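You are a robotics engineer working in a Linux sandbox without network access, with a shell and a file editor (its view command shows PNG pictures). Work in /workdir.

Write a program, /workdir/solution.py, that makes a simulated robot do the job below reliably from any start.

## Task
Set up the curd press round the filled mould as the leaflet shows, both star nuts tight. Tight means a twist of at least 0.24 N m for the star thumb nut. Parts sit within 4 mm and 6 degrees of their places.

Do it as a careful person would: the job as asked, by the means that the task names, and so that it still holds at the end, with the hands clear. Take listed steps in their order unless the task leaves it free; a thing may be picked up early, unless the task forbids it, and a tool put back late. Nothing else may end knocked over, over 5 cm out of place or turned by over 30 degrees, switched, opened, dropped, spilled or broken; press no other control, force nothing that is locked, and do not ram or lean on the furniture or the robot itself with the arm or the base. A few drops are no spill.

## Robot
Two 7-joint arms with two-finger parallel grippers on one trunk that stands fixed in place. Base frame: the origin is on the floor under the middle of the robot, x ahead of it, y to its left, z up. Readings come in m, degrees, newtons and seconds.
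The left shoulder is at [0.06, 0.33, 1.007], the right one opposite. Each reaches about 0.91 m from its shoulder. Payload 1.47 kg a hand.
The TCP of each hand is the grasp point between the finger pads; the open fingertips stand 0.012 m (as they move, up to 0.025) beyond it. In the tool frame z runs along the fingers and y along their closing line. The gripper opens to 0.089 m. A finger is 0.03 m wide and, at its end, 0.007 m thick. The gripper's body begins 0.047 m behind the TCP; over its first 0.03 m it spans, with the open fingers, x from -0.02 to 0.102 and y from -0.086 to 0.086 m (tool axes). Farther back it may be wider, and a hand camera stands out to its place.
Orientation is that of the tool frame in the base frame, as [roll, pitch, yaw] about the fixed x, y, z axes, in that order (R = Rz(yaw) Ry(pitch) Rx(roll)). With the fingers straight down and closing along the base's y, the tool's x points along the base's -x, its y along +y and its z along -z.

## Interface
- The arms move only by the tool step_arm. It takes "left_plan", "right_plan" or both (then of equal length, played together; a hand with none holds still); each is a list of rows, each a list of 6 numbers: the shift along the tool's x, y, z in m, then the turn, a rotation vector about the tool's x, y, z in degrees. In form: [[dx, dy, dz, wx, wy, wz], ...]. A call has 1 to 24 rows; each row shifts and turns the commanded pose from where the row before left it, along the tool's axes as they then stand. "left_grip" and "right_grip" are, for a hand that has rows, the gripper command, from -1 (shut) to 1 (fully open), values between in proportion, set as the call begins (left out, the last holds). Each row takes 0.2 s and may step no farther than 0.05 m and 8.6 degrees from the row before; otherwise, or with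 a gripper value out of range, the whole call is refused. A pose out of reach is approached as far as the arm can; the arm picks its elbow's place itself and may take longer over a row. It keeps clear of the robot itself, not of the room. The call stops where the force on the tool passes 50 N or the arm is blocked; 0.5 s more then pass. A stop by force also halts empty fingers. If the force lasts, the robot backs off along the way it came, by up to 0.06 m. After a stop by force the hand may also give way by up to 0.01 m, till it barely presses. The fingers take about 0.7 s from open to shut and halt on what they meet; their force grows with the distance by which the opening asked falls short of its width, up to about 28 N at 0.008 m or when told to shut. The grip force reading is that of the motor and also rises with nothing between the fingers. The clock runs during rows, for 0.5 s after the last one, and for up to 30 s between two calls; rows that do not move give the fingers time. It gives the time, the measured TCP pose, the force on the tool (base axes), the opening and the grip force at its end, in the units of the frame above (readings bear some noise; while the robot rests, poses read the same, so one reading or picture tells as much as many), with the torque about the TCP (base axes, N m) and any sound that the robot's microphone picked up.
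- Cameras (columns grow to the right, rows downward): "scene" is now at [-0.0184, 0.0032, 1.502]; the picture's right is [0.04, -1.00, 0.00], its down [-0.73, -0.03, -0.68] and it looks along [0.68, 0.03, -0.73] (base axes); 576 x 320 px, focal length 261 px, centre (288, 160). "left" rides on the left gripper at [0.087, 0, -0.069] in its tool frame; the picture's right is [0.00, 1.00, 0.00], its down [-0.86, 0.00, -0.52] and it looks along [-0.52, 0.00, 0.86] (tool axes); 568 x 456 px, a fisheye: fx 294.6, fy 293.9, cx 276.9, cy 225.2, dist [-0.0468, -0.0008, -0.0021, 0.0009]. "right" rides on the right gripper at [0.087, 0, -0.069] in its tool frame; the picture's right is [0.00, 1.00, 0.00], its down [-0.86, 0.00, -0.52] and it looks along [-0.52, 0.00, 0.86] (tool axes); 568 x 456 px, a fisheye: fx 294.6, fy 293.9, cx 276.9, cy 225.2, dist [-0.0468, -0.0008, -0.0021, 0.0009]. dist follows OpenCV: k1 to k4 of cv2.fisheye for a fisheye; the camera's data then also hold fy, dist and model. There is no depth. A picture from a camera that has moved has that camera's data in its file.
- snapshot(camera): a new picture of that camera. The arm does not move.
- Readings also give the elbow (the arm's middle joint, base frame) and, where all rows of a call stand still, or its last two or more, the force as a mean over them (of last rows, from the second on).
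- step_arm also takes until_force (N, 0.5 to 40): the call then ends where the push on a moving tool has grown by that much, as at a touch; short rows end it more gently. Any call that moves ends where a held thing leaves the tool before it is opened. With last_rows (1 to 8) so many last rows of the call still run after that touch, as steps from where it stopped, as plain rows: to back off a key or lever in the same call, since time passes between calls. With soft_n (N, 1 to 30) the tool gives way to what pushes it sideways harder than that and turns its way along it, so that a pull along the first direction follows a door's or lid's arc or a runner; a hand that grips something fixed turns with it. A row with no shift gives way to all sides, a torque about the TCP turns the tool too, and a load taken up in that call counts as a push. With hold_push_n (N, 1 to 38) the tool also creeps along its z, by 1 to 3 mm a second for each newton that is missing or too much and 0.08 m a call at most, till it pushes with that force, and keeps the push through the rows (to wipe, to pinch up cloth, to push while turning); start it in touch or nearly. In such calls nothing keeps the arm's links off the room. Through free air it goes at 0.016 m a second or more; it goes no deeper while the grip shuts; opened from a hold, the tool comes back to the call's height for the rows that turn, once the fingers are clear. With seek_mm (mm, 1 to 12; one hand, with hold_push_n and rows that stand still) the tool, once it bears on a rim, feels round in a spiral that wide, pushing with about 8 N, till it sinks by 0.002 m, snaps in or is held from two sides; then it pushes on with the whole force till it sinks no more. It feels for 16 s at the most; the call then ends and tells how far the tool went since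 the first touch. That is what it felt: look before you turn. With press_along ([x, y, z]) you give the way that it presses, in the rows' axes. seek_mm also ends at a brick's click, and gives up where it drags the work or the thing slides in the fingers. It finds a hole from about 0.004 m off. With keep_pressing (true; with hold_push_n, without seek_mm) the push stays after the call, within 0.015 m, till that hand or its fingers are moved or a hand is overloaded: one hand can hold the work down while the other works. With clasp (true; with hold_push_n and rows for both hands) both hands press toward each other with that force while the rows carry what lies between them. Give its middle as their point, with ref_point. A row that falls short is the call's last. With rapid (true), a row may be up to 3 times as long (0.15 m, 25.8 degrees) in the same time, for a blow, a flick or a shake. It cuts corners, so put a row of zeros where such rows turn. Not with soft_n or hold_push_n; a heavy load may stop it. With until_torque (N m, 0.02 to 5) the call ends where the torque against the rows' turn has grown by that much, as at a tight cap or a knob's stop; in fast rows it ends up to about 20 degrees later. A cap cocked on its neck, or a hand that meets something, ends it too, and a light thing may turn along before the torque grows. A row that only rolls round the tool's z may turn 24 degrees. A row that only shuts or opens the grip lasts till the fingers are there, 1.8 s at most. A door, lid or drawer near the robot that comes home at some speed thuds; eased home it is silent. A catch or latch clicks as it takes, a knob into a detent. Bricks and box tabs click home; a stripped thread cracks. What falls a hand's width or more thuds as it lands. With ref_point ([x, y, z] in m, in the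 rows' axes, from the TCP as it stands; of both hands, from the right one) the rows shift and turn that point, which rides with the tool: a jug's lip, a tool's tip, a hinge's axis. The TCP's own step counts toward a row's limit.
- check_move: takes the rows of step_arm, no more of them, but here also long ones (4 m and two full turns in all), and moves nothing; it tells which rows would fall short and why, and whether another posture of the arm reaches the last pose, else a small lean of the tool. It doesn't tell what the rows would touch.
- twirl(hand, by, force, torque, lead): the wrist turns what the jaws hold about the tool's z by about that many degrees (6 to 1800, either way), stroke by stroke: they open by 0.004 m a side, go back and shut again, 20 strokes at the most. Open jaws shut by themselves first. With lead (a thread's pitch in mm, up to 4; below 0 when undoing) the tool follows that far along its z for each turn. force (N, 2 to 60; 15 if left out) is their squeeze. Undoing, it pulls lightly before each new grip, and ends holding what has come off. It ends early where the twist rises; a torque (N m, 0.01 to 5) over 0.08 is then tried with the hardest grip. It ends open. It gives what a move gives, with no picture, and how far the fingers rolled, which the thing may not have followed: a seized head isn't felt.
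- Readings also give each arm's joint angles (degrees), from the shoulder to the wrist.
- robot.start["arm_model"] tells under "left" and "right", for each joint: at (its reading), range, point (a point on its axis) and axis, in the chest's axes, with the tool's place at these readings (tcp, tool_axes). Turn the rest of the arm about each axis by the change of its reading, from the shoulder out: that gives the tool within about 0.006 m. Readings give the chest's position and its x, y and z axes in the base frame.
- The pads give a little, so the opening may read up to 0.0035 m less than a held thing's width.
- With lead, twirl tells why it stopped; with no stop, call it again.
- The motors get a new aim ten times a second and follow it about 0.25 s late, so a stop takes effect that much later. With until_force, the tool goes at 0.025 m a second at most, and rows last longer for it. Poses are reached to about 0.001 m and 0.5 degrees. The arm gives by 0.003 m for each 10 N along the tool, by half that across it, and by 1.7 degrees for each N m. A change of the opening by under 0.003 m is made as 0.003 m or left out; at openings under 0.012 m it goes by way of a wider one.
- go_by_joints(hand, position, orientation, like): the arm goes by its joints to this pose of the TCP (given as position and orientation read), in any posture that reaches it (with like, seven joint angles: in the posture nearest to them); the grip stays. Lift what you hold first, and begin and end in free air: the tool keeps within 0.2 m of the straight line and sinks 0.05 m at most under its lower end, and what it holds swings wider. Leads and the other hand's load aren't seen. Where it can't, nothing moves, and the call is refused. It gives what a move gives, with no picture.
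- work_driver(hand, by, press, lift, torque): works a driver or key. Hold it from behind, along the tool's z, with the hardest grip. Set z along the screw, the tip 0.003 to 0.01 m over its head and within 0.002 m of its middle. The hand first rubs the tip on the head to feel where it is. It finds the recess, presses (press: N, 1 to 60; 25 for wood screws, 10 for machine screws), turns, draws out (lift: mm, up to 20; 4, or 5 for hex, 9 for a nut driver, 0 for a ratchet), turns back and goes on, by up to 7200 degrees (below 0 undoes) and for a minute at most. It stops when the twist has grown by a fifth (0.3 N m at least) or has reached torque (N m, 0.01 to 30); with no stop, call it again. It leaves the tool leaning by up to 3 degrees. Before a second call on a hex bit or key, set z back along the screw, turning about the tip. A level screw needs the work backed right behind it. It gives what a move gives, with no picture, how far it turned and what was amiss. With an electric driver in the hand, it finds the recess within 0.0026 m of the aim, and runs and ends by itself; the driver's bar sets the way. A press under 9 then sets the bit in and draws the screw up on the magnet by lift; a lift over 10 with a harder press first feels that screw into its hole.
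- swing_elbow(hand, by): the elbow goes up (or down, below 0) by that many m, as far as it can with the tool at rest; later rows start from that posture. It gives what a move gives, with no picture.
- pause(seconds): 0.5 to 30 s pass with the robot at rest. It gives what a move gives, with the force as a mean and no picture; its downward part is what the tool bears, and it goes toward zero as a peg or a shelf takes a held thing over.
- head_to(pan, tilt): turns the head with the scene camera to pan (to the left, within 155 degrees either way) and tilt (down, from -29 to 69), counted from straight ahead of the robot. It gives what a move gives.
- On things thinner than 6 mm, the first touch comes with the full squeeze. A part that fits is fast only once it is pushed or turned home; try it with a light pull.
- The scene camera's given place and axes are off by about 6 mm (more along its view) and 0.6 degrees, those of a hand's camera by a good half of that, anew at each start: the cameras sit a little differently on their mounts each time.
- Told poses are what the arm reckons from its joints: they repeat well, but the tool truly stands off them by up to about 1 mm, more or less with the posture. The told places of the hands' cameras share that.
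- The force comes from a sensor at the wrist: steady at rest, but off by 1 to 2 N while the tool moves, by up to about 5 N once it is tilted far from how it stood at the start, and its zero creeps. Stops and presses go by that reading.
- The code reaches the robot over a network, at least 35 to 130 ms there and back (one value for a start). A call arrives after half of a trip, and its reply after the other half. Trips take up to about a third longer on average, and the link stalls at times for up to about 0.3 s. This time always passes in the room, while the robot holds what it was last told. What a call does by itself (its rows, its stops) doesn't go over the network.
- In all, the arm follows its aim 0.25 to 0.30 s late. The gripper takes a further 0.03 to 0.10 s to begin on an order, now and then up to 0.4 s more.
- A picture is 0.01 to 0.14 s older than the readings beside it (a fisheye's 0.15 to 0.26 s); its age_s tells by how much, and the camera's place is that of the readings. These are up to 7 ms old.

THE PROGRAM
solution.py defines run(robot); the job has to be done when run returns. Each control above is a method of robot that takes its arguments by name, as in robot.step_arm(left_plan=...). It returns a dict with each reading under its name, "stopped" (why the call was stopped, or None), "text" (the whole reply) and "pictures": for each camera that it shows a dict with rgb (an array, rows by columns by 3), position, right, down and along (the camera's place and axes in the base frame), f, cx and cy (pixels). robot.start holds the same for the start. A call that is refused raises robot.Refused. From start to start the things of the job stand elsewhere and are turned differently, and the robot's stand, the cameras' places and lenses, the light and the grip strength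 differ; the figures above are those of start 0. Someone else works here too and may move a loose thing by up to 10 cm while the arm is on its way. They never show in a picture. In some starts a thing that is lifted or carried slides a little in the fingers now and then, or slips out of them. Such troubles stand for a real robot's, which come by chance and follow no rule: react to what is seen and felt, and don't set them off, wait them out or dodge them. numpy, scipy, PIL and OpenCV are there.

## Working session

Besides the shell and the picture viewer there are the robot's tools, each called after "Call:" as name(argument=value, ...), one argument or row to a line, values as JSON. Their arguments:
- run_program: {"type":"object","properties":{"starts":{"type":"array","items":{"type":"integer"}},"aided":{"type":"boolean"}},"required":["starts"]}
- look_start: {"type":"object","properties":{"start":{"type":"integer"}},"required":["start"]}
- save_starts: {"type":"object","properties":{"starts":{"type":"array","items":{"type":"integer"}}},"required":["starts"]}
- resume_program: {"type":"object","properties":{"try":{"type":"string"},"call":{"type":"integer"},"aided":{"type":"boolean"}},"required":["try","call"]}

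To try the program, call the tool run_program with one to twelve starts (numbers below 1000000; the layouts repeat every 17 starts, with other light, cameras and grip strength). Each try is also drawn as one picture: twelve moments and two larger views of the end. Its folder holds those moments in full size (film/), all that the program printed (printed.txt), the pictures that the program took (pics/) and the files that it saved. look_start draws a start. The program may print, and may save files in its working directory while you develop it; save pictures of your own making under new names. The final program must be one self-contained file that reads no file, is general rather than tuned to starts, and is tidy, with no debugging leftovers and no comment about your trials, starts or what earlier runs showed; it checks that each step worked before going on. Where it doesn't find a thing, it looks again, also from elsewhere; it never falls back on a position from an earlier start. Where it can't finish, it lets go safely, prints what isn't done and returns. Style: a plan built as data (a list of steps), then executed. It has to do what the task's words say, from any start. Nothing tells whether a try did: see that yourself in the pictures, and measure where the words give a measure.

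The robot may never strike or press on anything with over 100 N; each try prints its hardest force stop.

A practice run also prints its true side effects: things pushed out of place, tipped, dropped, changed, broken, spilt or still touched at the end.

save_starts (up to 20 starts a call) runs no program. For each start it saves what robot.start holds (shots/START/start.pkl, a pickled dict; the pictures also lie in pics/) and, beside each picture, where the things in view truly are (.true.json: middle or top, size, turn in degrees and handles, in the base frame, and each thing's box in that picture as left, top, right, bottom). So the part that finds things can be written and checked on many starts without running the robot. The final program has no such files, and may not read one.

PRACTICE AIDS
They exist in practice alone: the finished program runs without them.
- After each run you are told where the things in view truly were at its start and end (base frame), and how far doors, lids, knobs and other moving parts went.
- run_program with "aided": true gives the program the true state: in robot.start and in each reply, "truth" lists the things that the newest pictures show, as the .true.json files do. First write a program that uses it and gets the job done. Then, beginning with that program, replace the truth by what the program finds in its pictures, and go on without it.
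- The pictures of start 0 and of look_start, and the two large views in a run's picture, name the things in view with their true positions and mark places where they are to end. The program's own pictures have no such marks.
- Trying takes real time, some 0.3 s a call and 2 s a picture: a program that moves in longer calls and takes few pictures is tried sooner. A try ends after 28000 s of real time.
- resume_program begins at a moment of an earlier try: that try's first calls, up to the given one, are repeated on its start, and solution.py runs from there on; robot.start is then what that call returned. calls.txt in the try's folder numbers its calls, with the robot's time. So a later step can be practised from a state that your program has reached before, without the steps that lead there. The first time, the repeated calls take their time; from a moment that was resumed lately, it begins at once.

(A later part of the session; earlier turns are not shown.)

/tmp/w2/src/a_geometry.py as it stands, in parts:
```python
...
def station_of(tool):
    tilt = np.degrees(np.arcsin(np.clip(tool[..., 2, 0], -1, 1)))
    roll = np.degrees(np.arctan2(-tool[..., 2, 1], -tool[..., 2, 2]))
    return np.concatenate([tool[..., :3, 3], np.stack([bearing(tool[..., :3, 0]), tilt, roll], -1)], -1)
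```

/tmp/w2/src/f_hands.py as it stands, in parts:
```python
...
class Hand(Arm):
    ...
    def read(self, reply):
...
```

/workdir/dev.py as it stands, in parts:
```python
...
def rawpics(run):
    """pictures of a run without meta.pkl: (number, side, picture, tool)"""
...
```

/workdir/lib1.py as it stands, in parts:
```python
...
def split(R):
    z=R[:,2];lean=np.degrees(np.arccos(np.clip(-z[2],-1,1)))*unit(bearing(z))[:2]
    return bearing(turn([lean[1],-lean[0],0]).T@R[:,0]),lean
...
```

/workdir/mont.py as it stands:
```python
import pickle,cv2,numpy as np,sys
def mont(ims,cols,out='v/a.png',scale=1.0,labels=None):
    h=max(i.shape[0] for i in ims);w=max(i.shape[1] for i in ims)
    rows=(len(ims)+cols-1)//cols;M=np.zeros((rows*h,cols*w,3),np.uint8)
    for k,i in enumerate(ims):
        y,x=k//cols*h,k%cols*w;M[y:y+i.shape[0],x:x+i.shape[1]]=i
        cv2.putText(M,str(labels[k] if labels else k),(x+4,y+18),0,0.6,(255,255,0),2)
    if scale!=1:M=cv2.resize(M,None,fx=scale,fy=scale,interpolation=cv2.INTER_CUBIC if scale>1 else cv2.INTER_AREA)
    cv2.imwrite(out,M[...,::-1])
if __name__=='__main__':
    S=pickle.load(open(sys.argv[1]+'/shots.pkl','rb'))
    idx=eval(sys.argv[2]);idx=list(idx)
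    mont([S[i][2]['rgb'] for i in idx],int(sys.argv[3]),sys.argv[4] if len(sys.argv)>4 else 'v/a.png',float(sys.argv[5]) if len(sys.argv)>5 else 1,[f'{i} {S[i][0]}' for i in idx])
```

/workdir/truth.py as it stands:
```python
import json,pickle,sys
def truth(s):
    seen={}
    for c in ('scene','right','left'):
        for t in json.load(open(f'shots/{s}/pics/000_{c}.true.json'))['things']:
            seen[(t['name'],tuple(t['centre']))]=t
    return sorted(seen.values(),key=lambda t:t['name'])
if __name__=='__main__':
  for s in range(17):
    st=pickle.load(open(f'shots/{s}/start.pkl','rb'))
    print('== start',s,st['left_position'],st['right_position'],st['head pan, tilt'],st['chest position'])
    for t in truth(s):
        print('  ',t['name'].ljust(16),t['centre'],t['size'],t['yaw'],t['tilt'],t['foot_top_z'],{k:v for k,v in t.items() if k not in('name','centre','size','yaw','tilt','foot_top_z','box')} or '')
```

Call:
run_program(
  starts=[408,409,410,411,412,413,414,415,416,417,418,419],
)

```text
start 408: the program ran to its end; ended at 1420 s after 857 calls; force stops 0; side effects: none; picture: runs/034_start408/film.png
truly, at the start (base frame, m): press base middle [0.733, 0.0, 0.854], turned -90.0 degrees; whey tray middle [0.605, 0.225, 0.769], turned -90.0 degrees; draining stand middle [0.736, 0.331, 0.772], turned 121.0 degrees; cheese mould middle [0.75, 0.198, 0.793], turned -90.0 degrees; follower disc middle [0.72, -0.305, 0.778], turned -90.0 degrees; pressure block middle [0.758, -0.411, 0.782], turned -167.0 degrees; cross bar middle [0.665, -0.228, 0.782], turned 0.0 degrees; brass collar middle [0.593, -0.01, 0.768], turned 34.0 degrees; brass collar middle [0.554, -0.284, 0.768], turned -16.0 degrees; star thumb nut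 middle [0.606, -0.338, 0.77], turned 175.0 degrees; star thumb nut middle [0.696, -0.413, 0.77], turned -20.0 degrees
truly, at the end (base frame, m): press base middle [0.732, -0.001, 0.854], turned -90.0 degrees; whey tray middle [0.731, -0.001, 0.797], turned -90.0 degrees; draining stand middle [0.731, 0.0, 0.803], turned 86.0 degrees; cheese mould middle [0.732, -0.001, 0.833], turned -110.0 degrees; follower disc middle [0.732, 0.0, 0.86], turned -70.0 degrees; pressure block middle [0.732, 0.0, 0.874], turned -136.0 degrees; cross bar middle [0.732, 0.0, 0.904], turned -90.0 degrees; brass collar middle [0.733, -0.1, 0.92], turned 25.0 degrees; star thumb nut middle [0.732, 0.099, 0.936], turned 78.0 degrees; star thumb nut middle [0.732, -0.101, 0.936], turned -157.0 degrees
truly, parts that move: nutcracker lever turns from -95 (shut) to 0 (open) degrees: -95 at the start, -95 to -95 on the way, -95 at the end; cherry stoner plunger slides from 0 (shut) to 34 (open) mm: -0 at the start, -0 to -0 on the way, -0 at the end
The press is set up and both nuts are tight.

start 409: the program ran to its end; ended at 1348 s after 872 calls; force stops 0; side effects: none; picture: runs/034_start409/film.png
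truly, at the start (base frame, m): press base middle [0.721, -0.108, 0.854], turned 162.0 degrees; whey tray middle [0.655, 0.125, 0.769], turned -90.0 degrees; draining stand middle [0.671, 0.267, 0.772], turned 170.0 degrees; cheese mould middle [0.761, 0.099, 0.793], turned -76.0 degrees; follower disc middle [0.77, -0.405, 0.778], turned -90.0 degrees; pressure block middle [0.794, -0.501, 0.782], turned 26.0 degrees; cross bar middle [0.715, -0.328, 0.782], turned 0.0 degrees; brass collar middle [0.615, -0.4, 0.768], turned -90.0 degrees; brass collar middle [0.59, -0.445, 0.768], turned 37.0 degrees; star thumb nut middle [0.68, -0.4, 0.77], turned -90.0 degrees; star thumb nut middle [0.64, -0.493, 0.77], turned 167.0 degrees
truly, at the end (base frame, m): press base middle [0.721, -0.108, 0.854], turned 162.0 degrees; whey tray middle [0.721, -0.107, 0.797], turned 162.0 degrees; draining stand middle [0.722, -0.108, 0.803], turned 171.0 degrees; cheese mould middle [0.721, -0.109, 0.833], turned -84.0 degrees; follower disc middle [0.721, -0.108, 0.86], turned -69.0 degrees; pressure block middle [0.722, -0.108, 0.874], turned 57.0 degrees; cross bar middle [0.722, -0.107, 0.904], turned -18.0 degrees; brass collar middle [0.627, -0.077, 0.92], turned -70.0 degrees; brass collar middle [0.817, -0.139, 0.92], turned 21.0 degrees; star thumb nut middle [0.816, -0.139, 0.936], turned 79.0 degrees; star thumb nut middle [0.626, -0.077, 0.936], turned 94.0 degrees
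truly, parts that move: nutcracker lever turns from -95 (shut) to 0 (open) degrees: -95 at the start, -95 to -95 on the way, -95 at the end
The press is set up and both nuts are tight.

start 410: the program ran to its end; ended at 1399 s after 876 calls; force stops 0; side effects: none; picture: runs/034_start410/film.png
truly, at the start (base frame, m): press base middle [0.685, -0.022, 0.854], turned -179.0 degrees; whey tray middle [0.605, 0.225, 0.769], turned -90.0 degrees; draining stand middle [0.711, 0.379, 0.771], turned 48.0 degrees; cheese mould middle [0.75, 0.198, 0.793], turned -90.0 degrees; follower disc middle [0.72, -0.305, 0.778], turned -90.0 degrees; pressure block middle [0.734, -0.388, 0.782], turned -24.0 degrees; cross bar middle [0.665, -0.228, 0.782], turned 0.0 degrees; brass collar middle [0.549, -0.045, 0.768], turned -102.0 degrees; brass collar middle [0.557, -0.15, 0.768], turned 147.0 degrees; star thumb nut middle [0.595, -0.355, 0.77], turned 169.0 degrees; star thumb nut middle [0.607, -0.426, 0.761], turned 32.0 degrees; dairy board middle [0.7, -0.02, 0.761], turned -90.0 degrees
truly, at the end (base frame, m): press base middle [0.685, -0.022, 0.854], turned -179.0 degrees; whey tray middle [0.684, -0.022, 0.797], turned -179.0 degrees; draining stand middle [0.686, -0.021, 0.803], turned 30.0 degrees; cheese mould middle [0.685, -0.023, 0.833], turned -111.0 degrees; follower disc middle [0.686, -0.022, 0.86], turned -70.0 degrees; pressure block middle [0.686, -0.021, 0.874], turned 11.0 degrees; cross bar middle [0.685, -0.023, 0.904], turned 1.0 degrees; brass collar middle [0.585, -0.023, 0.92], turned -101.0 degrees; star thumb nut middle [0.785, -0.02, 0.936], turned 144.0 degrees; star thumb nut middle [0.585, -0.023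, 0.936], turned -47.0 degrees
truly, parts that move: nutcracker lever turns from -95 (shut) to 0 (open) degrees: -95 at the start, -95 to -95 on the way, -95 at the end
The press is set up and both nuts are tight.

start 411: the program ran to its end; ended at 1416 s after 867 calls; force stops 0; side effects: none; picture: runs/034_start411/film.png
truly, at the start (base frame, m): press base middle [0.719, -0.045, 0.854], turned -114.0 degrees; whey tray middle [0.597, 0.343, 0.769], turned 2.0 degrees; draining stand middle [0.774, 0.381, 0.771], turned -12.0 degrees; cheese mould middle [0.678, 0.169, 0.793], turned -1.0 degrees; follower disc middle [0.72, -0.305, 0.778], turned -90.0 degrees; pressure block middle [0.606, -0.431, 0.777], turned 144.0 degrees; cross bar middle [0.665, -0.228, 0.782], turned 0.0 degrees; brass collar middle [0.545, -0.164, 0.768], turned -98.0 degrees; brass collar middle [0.545, -0.311, 0.768], turned -134.0 degrees; star thumb nut middle [0.63, -0.3, 0.77], turned -90.0 degrees; star thumb nut middle [0.741, -0.395, 0.77], turned 28.0 degrees; dairy board middle [0.7, -0.02, 0.761], turned -90.0 degrees
truly, at the end (base frame, m): press base middle [0.719, -0.045, 0.854], turned -113.0 degrees; whey tray middle [0.719, -0.044, 0.797], turned -113.0 degrees; draining stand middle [0.719, -0.045, 0.803], turned -64.0 degrees; cheese mould middle [0.719, -0.046, 0.833], turned -14.0 degrees; follower disc middle [0.718, -0.045, 0.86], turned -63.0 degrees; pressure block middle [0.718, -0.045, 0.874], turned -142.0 degrees; cross bar middle [0.719, -0.044, 0.904], turned 67.0 degrees; star thumb nut middle [0.757, 0.048, 0.936], turned -107.0 degrees; star thumb nut middle [0.68, -0.137, 0.936], turned -138.0 degrees
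truly, parts that move: nutcracker lever turns from -95 (shut) to 0 (open) degrees: -95 at the start, -95 to -95 on the way, -95 at the end
The press is set up and both nuts are tight.

start 412: the program ran to its end; ended at 1687 s after 1170 calls; force stops 0; side effects: none; picture: runs/034_start412/film.png
truly, at the start (base frame, m): press base middle [0.688, 0.053, 0.854], turned -1.0 degrees; whey tray middle [0.583, 0.238, 0.769], turned 83.0 degrees; draining stand middle [0.735, 0.32, 0.772], turned -90.0 degrees; cheese mould middle [0.75, 0.198, 0.793], turned -90.0 degrees; follower disc middle [0.72, -0.305, 0.778], turned -90.0 degrees; pressure block middle [0.736, -0.383, 0.782], turned -69.0 degrees; cross bar middle [0.665, -0.228, 0.782], turned 0.0 degrees; brass collar middle [0.543, -0.172, 0.768], turned 38.0 degrees; brass collar middle [0.588, -0.167, 0.768], turned -123.0 degrees; star thumb nut middle [0.654, -0.406, 0.77], turned 64.0 degrees; star thumb nut middle [0.593, -0.402, 0.77], turned 101.0 degrees
truly, at the end (base frame, m): press base middle [0.688, 0.053, 0.854], turned -2.0 degrees; whey tray middle [0.689, 0.052, 0.797], turned -2.0 degrees; draining stand middle [0.688, 0.052, 0.803], turned -120.0 degrees; cheese mould middle [0.688, 0.052, 0.833], turned -101.0 degrees; follower disc middle [0.688, 0.053, 0.86], turned -61.0 degrees; pressure block middle [0.688, 0.052, 0.874], turned -31.0 degrees; cross bar middle [0.688, 0.052, 0.904], turned -2.0 degrees; star thumb nut middle [0.788, 0.05, 0.936], turned 47.0 degrees; star thumb nut middle [0.588, 0.055, 0.936], turned -56.0 degrees
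truly, parts that move: nutcracker lever turns from -95 (shut) to 0 (open) degrees: -95 at the start, -95 to -95 on the way, -95 at the end; cherry stoner plunger slides from 0 (shut) to 34 (open) mm: -0 at the start, -0 to -0 on the way, -0 at the end
Trying again: the bar can't be put in its place as it is held.
Trying again: the bar can't be put in its place as it is held.
The press is set up and both nuts are tight.

start 413: the program ran to its end; ended at 1417 s after 851 calls; force stops 0; side effects: none; picture: runs/034_start413/film.png
truly, at the start (base frame, m): press base middle [0.713, -0.019, 0.854], turned -179.0 degrees; whey tray middle [0.605, 0.175, 0.769], turned -90.0 degrees; draining stand middle [0.687, 0.332, 0.771], turned 56.0 degrees; cheese mould middle [0.716, 0.174, 0.793], turned -170.0 degrees; follower disc middle [0.72, -0.355, 0.778], turned -90.0 degrees; pressure block middle [0.692, -0.46, 0.782], turned 158.0 degrees; cross bar middle [0.665, -0.278, 0.782], turned 0.0 degrees; brass collar middle [0.579, -0.177, 0.768], turned 154.0 degrees; brass collar middle [0.662, -0.234, 0.768], turned 174.0 degrees; star thumb nut middle [0.63, -0.35, 0.77], turned -90.0 degrees; star thumb nut middle [0.759, -0.452, 0.77], turned -136.0 degrees; dairy board middle [0.7, -0.07, 0.761], turned -90.0 degrees
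truly, at the end (base frame, m): press base middle [0.716, -0.017, 0.854], turned -179.0 degrees; whey tray middle [0.717, -0.017, 0.797], turned -179.0 degrees; draining stand middle [0.716, -0.016, 0.803], turned 25.0 degrees; cheese mould middle [0.717, -0.018, 0.833], turned 170.0 degrees; follower disc middle [0.716, -0.019, 0.86], turned -60.0 degrees; pressure block middle [0.716, -0.019, 0.874], turned -161.0 degrees; cross bar middle [0.717, -0.017, 0.904], turned 1.0 degrees; brass collar middle [0.617, -0.019, 0.92], turned 165.0 degrees; star thumb nut middle [0.816, -0.016, 0.936], turned -65.0 degrees; star thumb nut middle [0.616, -0.018, 0.936], turned 67.0 degrees
truly, parts that move: cherry stoner plunger slides from 0 (shut) to 34 (open) mm: -0 at the start, -0 to -0 on the way, -0 at the end; nutcracker lever turns from -95 (shut) to 0 (open) degrees: -95 at the start, -95 to -95 on the way, -95 at the end
The press is set up and both nuts are tight.

start 414: the program ran to its end; ended at 1386 s after 918 calls; force stops 0; side effects: none; picture: runs/034_start414/film.png
truly, at the start (base frame, m): press base middle [0.672, 0.036, 0.854], turned 17.0 degrees; whey tray middle [0.605, 0.275, 0.769], turned -90.0 degrees; draining stand middle [0.735, 0.37, 0.772], turned -90.0 degrees; cheese mould middle [0.729, 0.222, 0.793], turned 45.0 degrees; follower disc middle [0.72, -0.255, 0.778], turned -90.0 degrees; pressure block middle [0.781, -0.345, 0.782], turned -158.0 degrees; cross bar middle [0.665, -0.178, 0.782], turned 0.0 degrees; brass collar middle [0.541, -0.364, 0.768], turned 85.0 degrees; brass collar middle [0.565, -0.32, 0.768], turned -90.0 degrees; star thumb nut middle [0.679, -0.342, 0.77], turned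 -51.0 degrees; star thumb nut middle [0.62, -0.377, 0.761], turned -22.0 degrees; dairy board middle [0.7, 0.03, 0.761], turned -90.0 degrees
truly, at the end (base frame, m): press base middle [0.672, 0.036, 0.854], turned 17.0 degrees; whey tray middle [0.672, 0.035, 0.797], turned -163.0 degrees; draining stand middle [0.672, 0.035, 0.803], turned -123.0 degrees; cheese mould middle [0.671, 0.036, 0.833], turned 32.0 degrees; follower disc middle [0.672, 0.036, 0.86], turned -64.0 degrees; pressure block middle [0.672, 0.036, 0.874], turned -143.0 degrees; cross bar middle [0.672, 0.036, 0.904], turned 17.0 degrees; star thumb nut middle [0.768, 0.065, 0.936], turned -59.0 degrees; star thumb nut middle [0.576, 0.007, 0.936], turned 101.0 degrees
truly, parts that move: nutcracker lever turns from -95 (shut) to 0 (open) degrees: -95 at the start, -95 to -95 on the way, -95 at the end
Trying again: the block slipped out of the fingers.
The press is set up and both nuts are tight.

start 415: the program ran to its end; ended at 1577 s after 924 calls; force stops 0; side effects: none; picture: runs/034_start415/film.png
truly, at the start (base frame, m): press base middle [0.693, -0.037, 0.854], turned -122.0 degrees; whey tray middle [0.605, 0.225, 0.769], turned -90.0 degrees; draining stand middle [0.803, 0.381, 0.771], turned 128.0 degrees; cheese mould middle [0.75, 0.198, 0.793], turned -90.0 degrees; follower disc middle [0.751, -0.312, 0.778], turned -16.0 degrees; pressure block middle [0.741, -0.407, 0.782], turned -170.0 degrees; cross bar middle [0.665, -0.228, 0.782], turned 0.0 degrees; brass collar middle [0.553, -0.318, 0.768], turned 17.0 degrees; brass collar middle [0.576, -0.427, 0.761], turned -6.0 degrees; star thumb nut middle [0.693, -0.424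, 0.765], turned -20.0 degrees; star thumb nut middle [0.632, -0.34, 0.77], turned 28.0 degrees
truly, at the end (base frame, m): press base middle [0.693, -0.035, 0.854], turned -121.0 degrees; whey tray middle [0.692, -0.036, 0.797], turned -120.0 degrees; draining stand middle [0.693, -0.035, 0.803], turned 80.0 degrees; cheese mould middle [0.694, -0.035, 0.833], turned -111.0 degrees; follower disc middle [0.694, -0.034, 0.86], turned 13.0 degrees; pressure block middle [0.695, -0.035, 0.874], turned -142.0 degrees; cross bar middle [0.694, -0.035, 0.904], turned 59.0 degrees; star thumb nut middle [0.642, -0.121, 0.936], turned -111.0 degrees; star thumb nut middle [0.744, 0.051, 0.936], turned -54.0 degrees
truly, parts that move: nutcracker lever turns from -95 (shut) to 0 (open) degrees: -95 at the start, -95 to -95 on the way, -95 at the end
Trying again: the right hand was stopped: the arm fell short.
The press is set up and both nuts are tight.

start 416: the program ran to its end; ended at 1394 s after 859 calls; force stops 0; side effects: none; picture: runs/034_start416/film.png
truly, at the start (base frame, m): press base middle [0.7, -0.071, 0.854], turned -2.0 degrees; whey tray middle [0.59, 0.249, 0.769], turned -88.0 degrees; draining stand middle [0.577, 0.101, 0.772], turned -159.0 degrees; cheese mould middle [0.75, 0.198, 0.793], turned -90.0 degrees; follower disc middle [0.72, -0.305, 0.778], turned -90.0 degrees; pressure block middle [0.78, -0.386, 0.782], turned 3.0 degrees; cross bar middle [0.665, -0.228, 0.782], turned 0.0 degrees; brass collar middle [0.548, -0.187, 0.768], turned -15.0 degrees; brass collar middle [0.546, -0.368, 0.768], turned -11.0 degrees; star thumb nut middle [0.605, -0.316, 0.77], turned 114.0 degrees; star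 thumb nut middle [0.587, -0.381, 0.77], turned 39.0 degrees; dairy board middle [0.7, -0.02, 0.761], turned -90.0 degrees
truly, at the end (base frame, m): press base middle [0.701, -0.07, 0.854], turned -2.0 degrees; whey tray middle [0.7, -0.071, 0.797], turned 178.0 degrees; draining stand middle [0.701, -0.071, 0.803], turned -171.0 degrees; cheese mould middle [0.7, -0.071, 0.833], turned -112.0 degrees; follower disc middle [0.7, -0.071, 0.86], turned -72.0 degrees; pressure block middle [0.698, -0.071, 0.874], turned 31.0 degrees; cross bar middle [0.7, -0.07, 0.904], turned -2.0 degrees; brass collar middle [0.801, -0.073, 0.92], turned -73.0 degrees; brass collar middle [0.601, -0.068, 0.92], turned 18.0 degrees; star thumb nut middle [0.601, -0.067, 0.936], turned -50.0 degrees; star thumb nut middle [0.801, -0.073, 0.936], turned 88.0 degrees
The press is set up and both nuts are tight.

start 417: the program ran to its end; ended at 1287 s after 773 calls; force stops 0; side effects: none; picture: runs/034_start417/film.png
truly, at the start (base frame, m): press base middle [0.67, -0.081, 0.854], turned -14.0 degrees; whey tray middle [0.575, 0.183, 0.769], turned -1.0 degrees; draining stand middle [0.728, 0.21, 0.772], turned 5.0 degrees; cheese mould middle [0.75, 0.098, 0.793], turned -90.0 degrees; follower disc middle [0.72, -0.405, 0.778], turned -90.0 degrees; pressure block middle [0.67, -0.554, 0.771], turned 172.0 degrees; cross bar middle [0.665, -0.328, 0.782], turned 0.0 degrees; brass collar middle [0.61, -0.247, 0.768], turned -105.0 degrees; brass collar middle [0.55, -0.392, 0.768], turned 2.0 degrees; star thumb nut middle [0.597, -0.456, 0.77], turned 117.0 degrees; star thumb nut middle [0.744, -0.481, 0.77], turned -152.0 degrees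; dairy board middle [0.7, -0.12, 0.761], turned -90.0 degrees
truly, at the end (base frame, m): press base middle [0.669, -0.084, 0.854], turned -16.0 degrees; whey tray middle [0.668, -0.083, 0.797], turned -16.0 degrees; draining stand middle [0.667, -0.085, 0.803], turned -26.0 degrees; cheese mould middle [0.669, -0.084, 0.833], turned -105.0 degrees; follower disc middle [0.669, -0.083, 0.86], turned -65.0 degrees; cross bar middle [0.668, -0.083, 0.904], turned -16.0 degrees; brass collar middle [0.572, -0.057, 0.92], turned -91.0 degrees; brass collar middle [0.765, -0.11, 0.92], turned 25.0 degrees; star thumb nut middle [0.572, -0.058, 0.936], turned 64.0 degrees; star thumb nut middle [0.765, -0.111, 0.936], turned 52.0 degrees
truly, parts that move: cherry stoner plunger slides from 0 (shut) to 34 (open) mm: -0 at the start, -0 to -0 on the way, -0 at the end; nutcracker lever turns from -95 (shut) to 0 (open) degrees: -95 at the start, -95 to -95 on the way, -95 at the end
The press is set up and both nuts are tight.

start 418: the program ran to its end; ended at 1527 s after 903 calls; force stops 0; side effects: none; picture: runs/034_start418/film.png
truly, at the start (base frame, m): press base middle [0.733, 0.0, 0.854], turned -90.0 degrees; whey tray middle [0.591, 0.252, 0.769], turned 91.0 degrees; draining stand middle [0.563, 0.103, 0.772], turned 7.0 degrees; cheese mould middle [0.723, 0.304, 0.793], turned -29.0 degrees; follower disc middle [0.72, -0.305, 0.778], turned -90.0 degrees; pressure block middle [0.602, -0.39, 0.782], turned -1.0 degrees; cross bar middle [0.665, -0.228, 0.782], turned 0.0 degrees; brass collar middle [0.551, -0.106, 0.768], turned -80.0 degrees; brass collar middle [0.582, -0.171, 0.768], turned 163.0 degrees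; star thumb nut middle [0.769, -0.381, 0.77], turned 60.0 degrees; star thumb nut middle [0.594, -0.311, 0.77], turned 172.0 degrees
truly, at the end (base frame, m): press base middle [0.731, 0.0, 0.854], turned -90.0 degrees; whey tray middle [0.731, 0.0, 0.797], turned 91.0 degrees; draining stand middle [0.73, 0.001, 0.803], turned 0.0 degrees; cheese mould middle [0.73, 0.0, 0.833], turned -49.0 degrees; follower disc middle [0.731, 0.0, 0.86], turned -71.0 degrees; pressure block middle [0.731, 0.001, 0.874], turned 9.0 degrees; cross bar middle [0.731, 0.001, 0.904], turned -90.0 degrees; brass collar middle [0.731, -0.099, 0.92], turned 145.0 degrees; star thumb nut middle [0.731, -0.1, 0.936], turned -80.0 degrees; star thumb nut middle [0.73, 0.1, 0.936], turned 135.0 degrees
truly, parts that move: nutcracker lever turns from -95 (shut) to 0 (open) degrees: -95 at the start, -95 to -95 on the way, -95 at the end
The press is set up and both nuts are tight.

start 419: the program ran to its end; ended at 1320 s after 750 calls; force stops 0; side effects: none; picture: runs/034_start419/film.png
truly, at the start (base frame, m): press base middle [0.64, -0.053, 0.854], turned -95.0 degrees; whey tray middle [0.605, 0.175, 0.769], turned -90.0 degrees; draining stand middle [0.718, 0.289, 0.772], turned -179.0 degrees; cheese mould middle [0.75, 0.148, 0.793], turned -90.0 degrees; follower disc middle [0.72, -0.355, 0.778], turned -90.0 degrees; pressure block middle [0.761, -0.508, 0.771], turned -178.0 degrees; cross bar middle [0.665, -0.278, 0.782], turned 0.0 degrees; brass collar middle [0.572, -0.228, 0.768], turned -29.0 degrees; brass collar middle [0.667, -0.22, 0.768], turned -120.0 degrees; star thumb nut middle [0.625, -0.416, 0.77], turned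 -1.0 degrees; star thumb nut middle [0.628, -0.476, 0.761], turned -60.0 degrees
truly, at the end (base frame, m): press base middle [0.642, -0.051, 0.854], turned -96.0 degrees; whey tray middle [0.643, -0.052, 0.797], turned -96.0 degrees; draining stand middle [0.642, -0.051, 0.803], turned 152.0 degrees; cheese mould middle [0.643, -0.052, 0.833], turned -104.0 degrees; follower disc middle [0.642, -0.051, 0.86], turned -66.0 degrees; pressure block middle [0.643, -0.051, 0.874], turned -98.0 degrees; cross bar middle [0.643, -0.052, 0.904], turned 84.0 degrees; brass collar middle [0.653, 0.048, 0.92], turned -16.0 degrees; brass collar middle [0.631, -0.15, 0.92], turned -79.0 degrees; star thumb nut middle [0.653, 0.048, 0.936], turned -5.0 degrees; star thumb nut middle [0.631, -0.151, 0.936], turned -141.0 degrees
truly, parts that move: cherry stoner plunger slides from 0 (shut) to 34 (open) mm: -0 at the start, -0 to -0 on the way, -0 at the end; nutcracker lever turns from -95 (shut) to 0 (open) degrees: -95 at the start, -95 to -95 on the way, -95 at the end
The press is set up and both nuts are tight.
```

View /workdir/runs/034_start412/film.png

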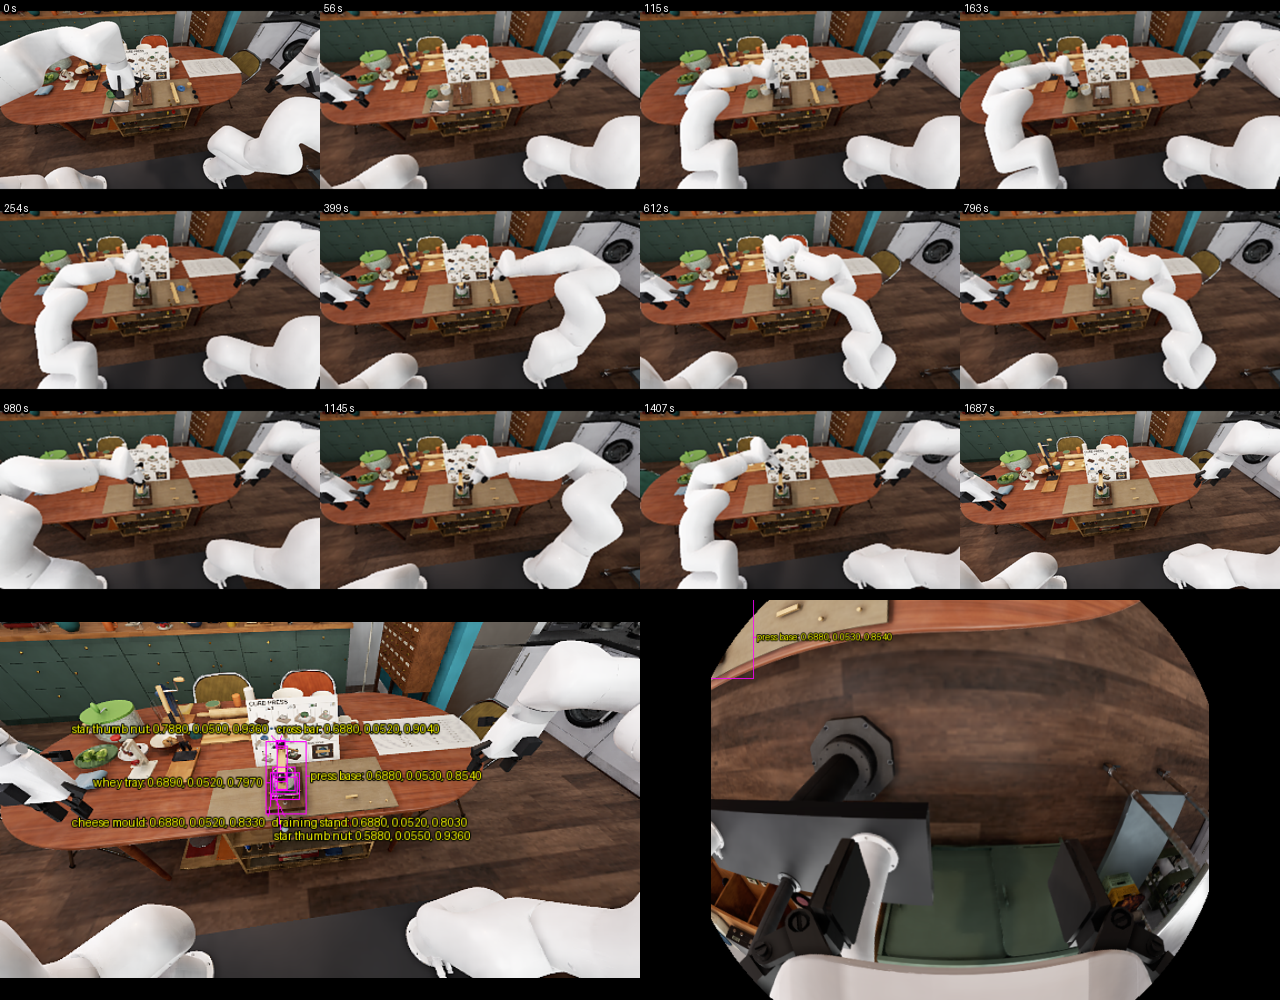

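```bash
cd /workdir && cat > r6.py <<'E'
from dev import *
R=rawpics(sys.argv[1])
a,b=int(sys.argv[2]),int(sys.argv[3])
S=[r for r in R if a<=r[0]<=b and (len(sys.argv)<5 or r[3][2,3]<float(sys.argv[4]))]
for r in S: print(r[0],r[1],station_of(r[3]).round(3))
mont([cv2.imread(r[2]['file'])[...,::-1] for r in S[:24]],6,'v/a.png',0.5,[f'{r[0]}{r[1][0]}' for r in S[:24]])
E
python r6.py 034_start412 330 800 1.01
```

```text
333 right [ 0.653 -0.227  0.849  0.061 15.242 -0.227]
340 right [ 0.651 -0.228  0.846  0.049 14.716 -0.184]
346 right [ 0.674  0.054  0.985 -0.865 15.806 -0.228]
354 right [ 0.676  0.054  0.987 -0.994 15.324 -0.179]
362 right [ 0.674  0.055  0.985 -0.468 15.253 -0.19 ]
411 right [ 0.666 -0.266  0.922  6.323 19.97  -0.183]
415 right [ 0.623 -0.34   0.915  6.366 19.99  -0.176]
419 right [ 0.608 -0.2    0.916  6.356 19.956 -0.153]
424 right [ 0.67  -0.274  0.847 -0.145 15.193 -0.009]
433 right [ 0.67  -0.273  0.847  0.361 14.715  0.08 ]
440 right [ 0.676  0.051  0.995 -1.753 14.409 -0.171]
446 right [ 0.674  0.053  0.995 -1.272 14.381 -0.196]
450 right [ 0.675  0.053  0.995 -1.335 14.506 -0.095]
456 right [ 0.674  0.054  0.995 -1.048 14.495  0.167]
461 right [ 0.675  0.052  0.995 -1.574 14.443  0.128]
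466 right [ 0.675  0.052  0.995 -1.576 14.455  0.134]
469 right [ 0.676  0.055  0.995 -1.574 14.437  0.128]
473 right [ 0.676  0.055  0.995 -1.552 14.437  0.131]
479 right [ 0.672  0.054  0.995 -0.956 14.371 -0.347]
485 right [ 0.672  0.053  0.996 -1.105 14.895  0.379]
491 right [ 0.677  0.052  0.995 -1.464 14.264 -0.105]
496 right [ 0.676  0.052  0.995 -1.557 15.058  0.312]
501 right [ 0.674  0.057  0.995 -1.572 15.535  0.248]
507 right [ 0.674  0.056  0.995 -1.585 14.989  0.291]
511 right [ 0.673  0.051  0.996 -1.082 14.945  0.307]
517 right [ 0.673  0.051  1.    -0.992 13.556 -0.052]
562 right [ 0.666 -0.263  0.921  6.217 19.966  0.33 ]
566 right [ 0.625 -0.338  0.914  6.241 19.967  0.301]
570 right [ 0.608 -0.198  0.915  6.235 19.953  0.31 ]
575 right [ 0.654 -0.271  0.848 -0.255 14.858  0.231]
582 right [ 0.654 -0.271  0.847  0.207 15.282 -0.192]
587 right [ 0.672  0.049  0.997 -2.363 16.012  0.026]
593 right [ 0.675  0.053  0.995 -2.19  15.305 -0.514]
600 right [ 0.675  0.054  0.995 -2.863 15.224  0.022]
606 right [ 0.674  0.054  0.995 -2.009 15.169 -0.303]
612 right [ 0.675  0.052  0.995 -3.021 15.141 -0.28 ]
616 right [ 0.676  0.055  0.996 -2.505 15.078 -0.339]
621 right [ 0.676  0.055  0.995 -2.493 15.541 -0.394]
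625 right [ 0.671  0.054  0.995 -1.983 15.98  -0.44 ]
630 right [ 0.673  0.053  0.996 -1.999 15.474 -0.383]
636 right [ 0.676  0.053  0.996 -3.004 15.34  -0.429]
640 right [ 0.677  0.052  0.996 -2.996 15.352 -0.441]
645 right [ 0.674  0.056  0.995 -2.598 15.7   -0.792]
654 right [ 0.673  0.056  0.996 -3.022 15.878 -0.283]
660 right [ 0.673  0.052  0.996 -1.99  15.878 -0.84 ]
680 right [ 0.522 -0.188  0.846 17.358  4.885 -0.223]
687 right [ 0.544 -0.097  0.81  17.361  4.862 -0.219]
693 right [ 0.591 -0.251  0.81  17.36   4.889 -0.224]
700 left [  0.587  -0.163   0.839 -70.081  30.162   0.085]
706 left [  0.588  -0.162   0.836 -70.067  30.145   0.086]
712 left [  0.785   0.056   0.989 -31.205  29.929  -0.204]
725 left [  0.748   0.068   0.977 -20.922  35.15    0.178]
729 left [  0.738   0.157   0.964 -20.792  20.374   0.014]
733 left [  0.747   0.072   0.971 -20.628  35.308   0.24 ]
737 left [  0.738   0.162   0.958 -20.299  20.179  -0.014]
741 left [  0.694   0.132   0.935 -80.749  35.219   0.581]
745 left [  0.746   0.068   0.971 -20.641  35.095  -0.103]
749 left [  0.737   0.158   0.957 -20.704  20.163   0.182]
756 right [ 0.477 -0.195  0.846 18.402  5.06  -0.035]
762 right [ 0.546 -0.255  0.811 18.377  5.082 -0.038]
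768 right [ 0.496 -0.103  0.81  18.392  5.064 -0.006]
775 left [  0.543  -0.169   0.836 -50.247  20.004   0.265]
784 left [  0.544  -0.17    0.836 -50.628  19.601  -0.078]
790 left [  0.586   0.056   0.989 -31.223  20.24    0.086]
800 left [  0.512   0.095   0.974 -27.199  20.198  -0.076]
```

View /workdir/v/a.png

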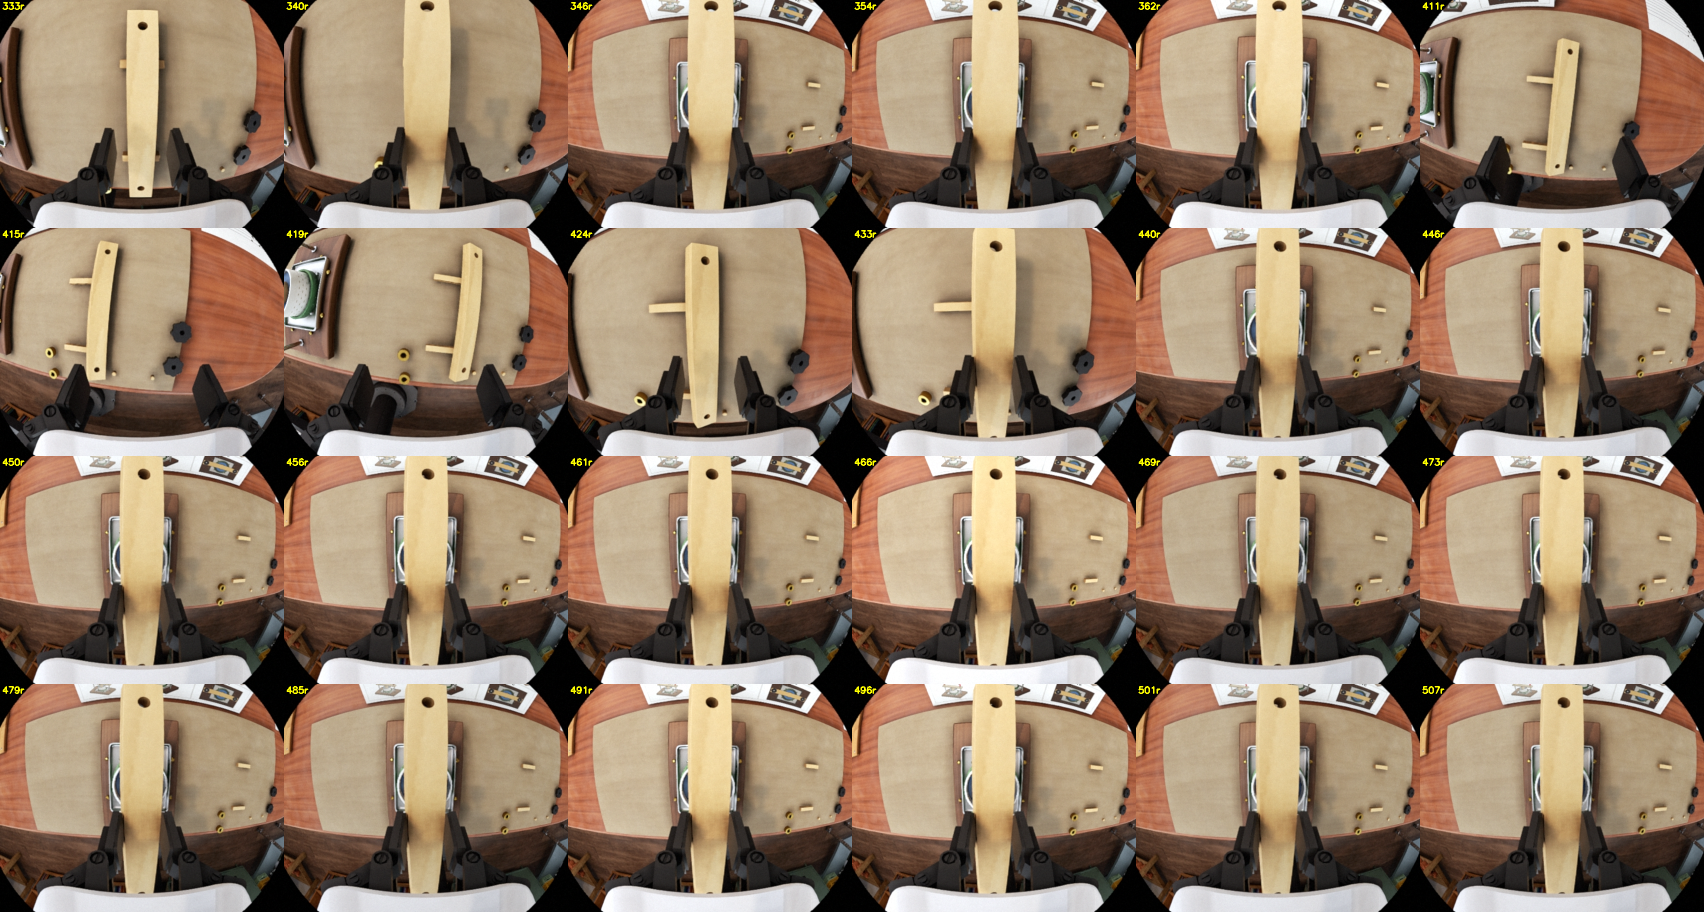

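```bash
cd /workdir && cat > r7.py <<'E'
import glob,re
for f in sorted(glob.glob('runs/0[23][2346]_*/log.txt')):
    t=open(f).read()
    if '== 7' not in t or '== 8' not in t: continue
    s=t[t.index('== 7'):t.index('== 8')]
    tk=re.findall(r'take (\w+) .* -> \[(.*?)\]',s)
    print(f.split('/')[1],'looks',s.count('held bar')-len(tk),'stops',s.count(' stop '),tk[-1][0],' '.join(tk[-1][1].split()),re.findall(r'release bar.*rel (.*)',s)[-1:],re.findall(r'review bar.*rel (.*)',s)[-1:])
E
python r7.py
```

```text
022_start0 looks 1 stops 2 left 0.733 0.033 0.922 -90.111 45. -0. ['[ -0.   -0.2 136.6]'] ['[ -1.   -0.3 136.7]']
022_start11 looks 2 stops 4 right 0.64 -0.052 0.924 84.888 10. -0. ['[ -1.1  -0.6 135.9]'] ['[ -0.8   0.5 135.9]']
022_start12 looks 1 stops 4 right 0.616 -0.06 0.924 83.311 15. -0. ['[ -3.2  -1.4 136. ]'] ['[ -2.1   0.2 136. ]']
022_start16 looks 1 stops 2 right 0.733 -0.105 0.925 90.067 35. -0. ['[  0.9  -0.  136. ]'] ['[  0.6   0.4 135.8]']
022_start2 looks 1 stops 1 right 0.682 -0.023 0.925 1.359 15. -0. ['[  0.8   0.5 135.6]'] ['[  1.3   0.9 136.7]']
022_start7 looks 1 stops 1 right 0.692 -0.037 0.923 58.3 15. -0. ['[ -1.1   0.  136.9]'] ['[ -1.    0.9 135.9]']
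022_start9 looks 1 stops 2 right 0.669 -0.081 0.925 -13.708 10. -0. ['[ -0.7  -0.2 139.8]'] ['[ -0.7   0.6 134.1]']
023_start18 looks 1 stops 1 right 0.72 -0.108 0.924 -18.319 20. -0. ['[  0.8  -0.1 139.4]'] ['[  0.1  -0.2 137.1]']
023_start20 looks 1 stops 1 right 0.717 -0.045 0.925 66.367 15. -0. ['[  0.9   0.1 135.1]'] ['[  0.7   1.5 136.3]']
023_start21 looks 1 stops 0 right 0.662 0.054 0.924 -1.457 15. -0. ['[  0.3  -0.4 134.8]'] ['[  0.7  -0.5 135.9]']
023_start22 looks 4 stops 5 right 0.712 -0.018 0.922 0.624 15. -0. ['[ -1.1  -1.2 135.4]'] ['[ -0.7  -0.5 134.9]']
023_start23 looks 1 stops 2 right 0.671 0.036 0.924 16.431 15. -0. ['[ -0.5   0.2 139.5]'] ['[  0.1   0.3 134.6]']
023_start25 looks 6 stops 4 right 0.699 -0.07 0.924 -1.945 15. -0. ['[  1.2   1.5 139.3]'] ['[  0.9   0.8 135.3]']
023_start26 looks 1 stops 1 right 0.669 -0.08 0.925 -13.656 15. -0. ['[ -0.4   0.1 139.8]'] ['[ -0.3   0.3 140.8]']
023_start27 looks 1 stops 0 left 0.733 0.034 0.925 -89.962 45. -0. ['[  0.2  -0.6 133.8]'] ['[  0.9   0.4 134.3]']
023_start30 looks 1 stops 1 right 0.664 -0.015 0.924 -38.579 15. -0. ['[ -0.7   0.2 136.9]'] ['[ -1.1   0.7 136.9]']
023_start31 looks 1 stops 3 right 0.635 0.033 0.924 4.565 15. -0. ['[  1.3  -0.2 135.7]'] ['[  1.   -0.1 135.5]']
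023_start32 looks 1 stops 1 left 0.682 0.029 0.924 -86.198 45. -0. ['[ -0.1  -0.3 135.6]'] ['[  0.5   0.5 136. ]']
026_start105 looks 1 stops 3 right 0.718 -0.046 0.925 66.414 15. -0. ['[ -0.8  -0.4 135.3]'] ['[ -0.4   1.5 135.9]']
026_start111 looks 1 stops 2 right 0.669 -0.081 0.924 -13.695 15. -0. ['[  0.3   0.  138.8]'] ['[ -0.6   0.2 135.9]']
026_start114 looks 1 stops 1 right 0.614 -0.073 0.925 83.21 15. -0. ['[  0.5  -0.1 135.3]'] ['[  0.2   1.  134.4]']
026_start120 looks 6 stops 4 right 0.719 -0.106 0.924 -18.262 20. -0. ['[  1.3   1.2 138.7]'] ['[ -0.    1.4 138.5]']
026_start123 looks 1 stops 3 right 0.675 0.053 0.924 -1.5 15. -0. ['[  0.7  -0.2 135.2]'] ['[  0.5  -0.3 134.6]']
026_start125 looks 1 stops 1 right 0.671 0.036 0.924 16.564 15. -0. ['[  0.2   0.4 135.7]'] ['[  0.1   0.1 134.6]']
026_start127 looks 1 stops 3 right 0.697 -0.074 0.924 -1.17 15. -0. ['[  1.9  -0.6 137.9]'] ['[  1.5   0.6 135.3]']
026_start128 looks 1 stops 1 right 0.669 -0.081 0.924 -13.84 15. -0. ['[ -0.   -0.2 137.1]'] ['[ -0.2   0.  136.1]']
026_start129 looks 18 stops 8 left 0.732 0.024 0.922 -89.997 50. -0. ['[  3.3   0.6 139.3]'] ['[  2.5   1.1 140.5]']
026_start130 looks 1 stops 1 right 0.638 -0.056 0.924 85.534 15. -0. ['[ -0.7  -0.8 139. ]'] ['[  0.3   0.2 137.1]']
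026_start131 looks 1 stops 1 right 0.615 -0.075 0.925 83.032 15. -0. ['[  0.8  -0.3 137.1]'] ['[  0.3   0.3 135.1]']
026_start135 looks 1 stops 1 right 0.733 -0.106 0.925 89.902 35. -0. ['[ -0.3  -0.1 133.1]'] ['[ -1.1   0.6 135. ]']
033_start105 looks 1 stops 1 right 0.718 -0.046 0.924 66.543 15. -0. ['[ -0.4  -0.2 135.8]'] ['[  0.    1.2 136.2]']
033_start213 looks 1 stops 0 right 0.669 -0.08 0.926 -13.614 15. -0. ['[ -0.8   0.1 133.8]'] ['[ -1.1  -0.2 135.4]']
033_start214 looks 3 stops 3 left 0.733 0.023 0.923 -90.102 50. -0. ['[ -0.6   0.2 136.8]'] ['[ -0.5  -0.1 136.5]']
033_start220 looks 1 stops 4 right 0.732 -0.105 0.925 89.977 35. -0. ['[  0.9  -1.  135.4]'] ['[  0.3  -0.1 134.3]']
033_start301 looks 1 stops 1 right 0.617 -0.062 0.925 83.051 15. -0. ['[  0.5  -0.9 133.6]'] ['[  0.6   0.  135. ]']
033_start302 looks 1 stops 1 right 0.665 -0.014 0.925 -38.624 15. -0. ['[  0.1   0.1 138.2]'] ['[ -0.8  -0.5 136.6]']
033_start303 looks 0 stops 2 right 0.636 0.034 0.926 4.677 20. -0. ['[ -0.8   0.1 136. ]'] ['[  0.   -0.1 135.5]']
033_start304 looks 2 stops 1 left 0.683 0.017 0.923 -86.134 50. -0. ['[ -0.3  -0.3 139. ]'] ['[ -0.2  -0.4 137.5]']
033_start305 looks 1 stops 2 right 0.733 -0.103 0.924 90.167 35. -0. ['[ -0.5  -0.1 136.4]'] ['[  0.2   0.7 135.9]']
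033_start308 looks 1 stops 1 right 0.684 -0.022 0.925 1.262 15. -0. ['[ -0.5   0.4 138.9]'] ['[  0.5   0.2 134.6]']
033_start312 looks 1 stops 1 right 0.671 0.036 0.924 16.515 15. -0. ['[ -1.3   0.1 138.1]'] ['[ -0.7   0.2 135.7]']
033_start316 looks 1 stops 1 left 0.733 0.023 0.923 -90.067 50. -0. ['[ -0.9   0.3 139.7]'] ['[ -0.2   0.7 135.1]']
```

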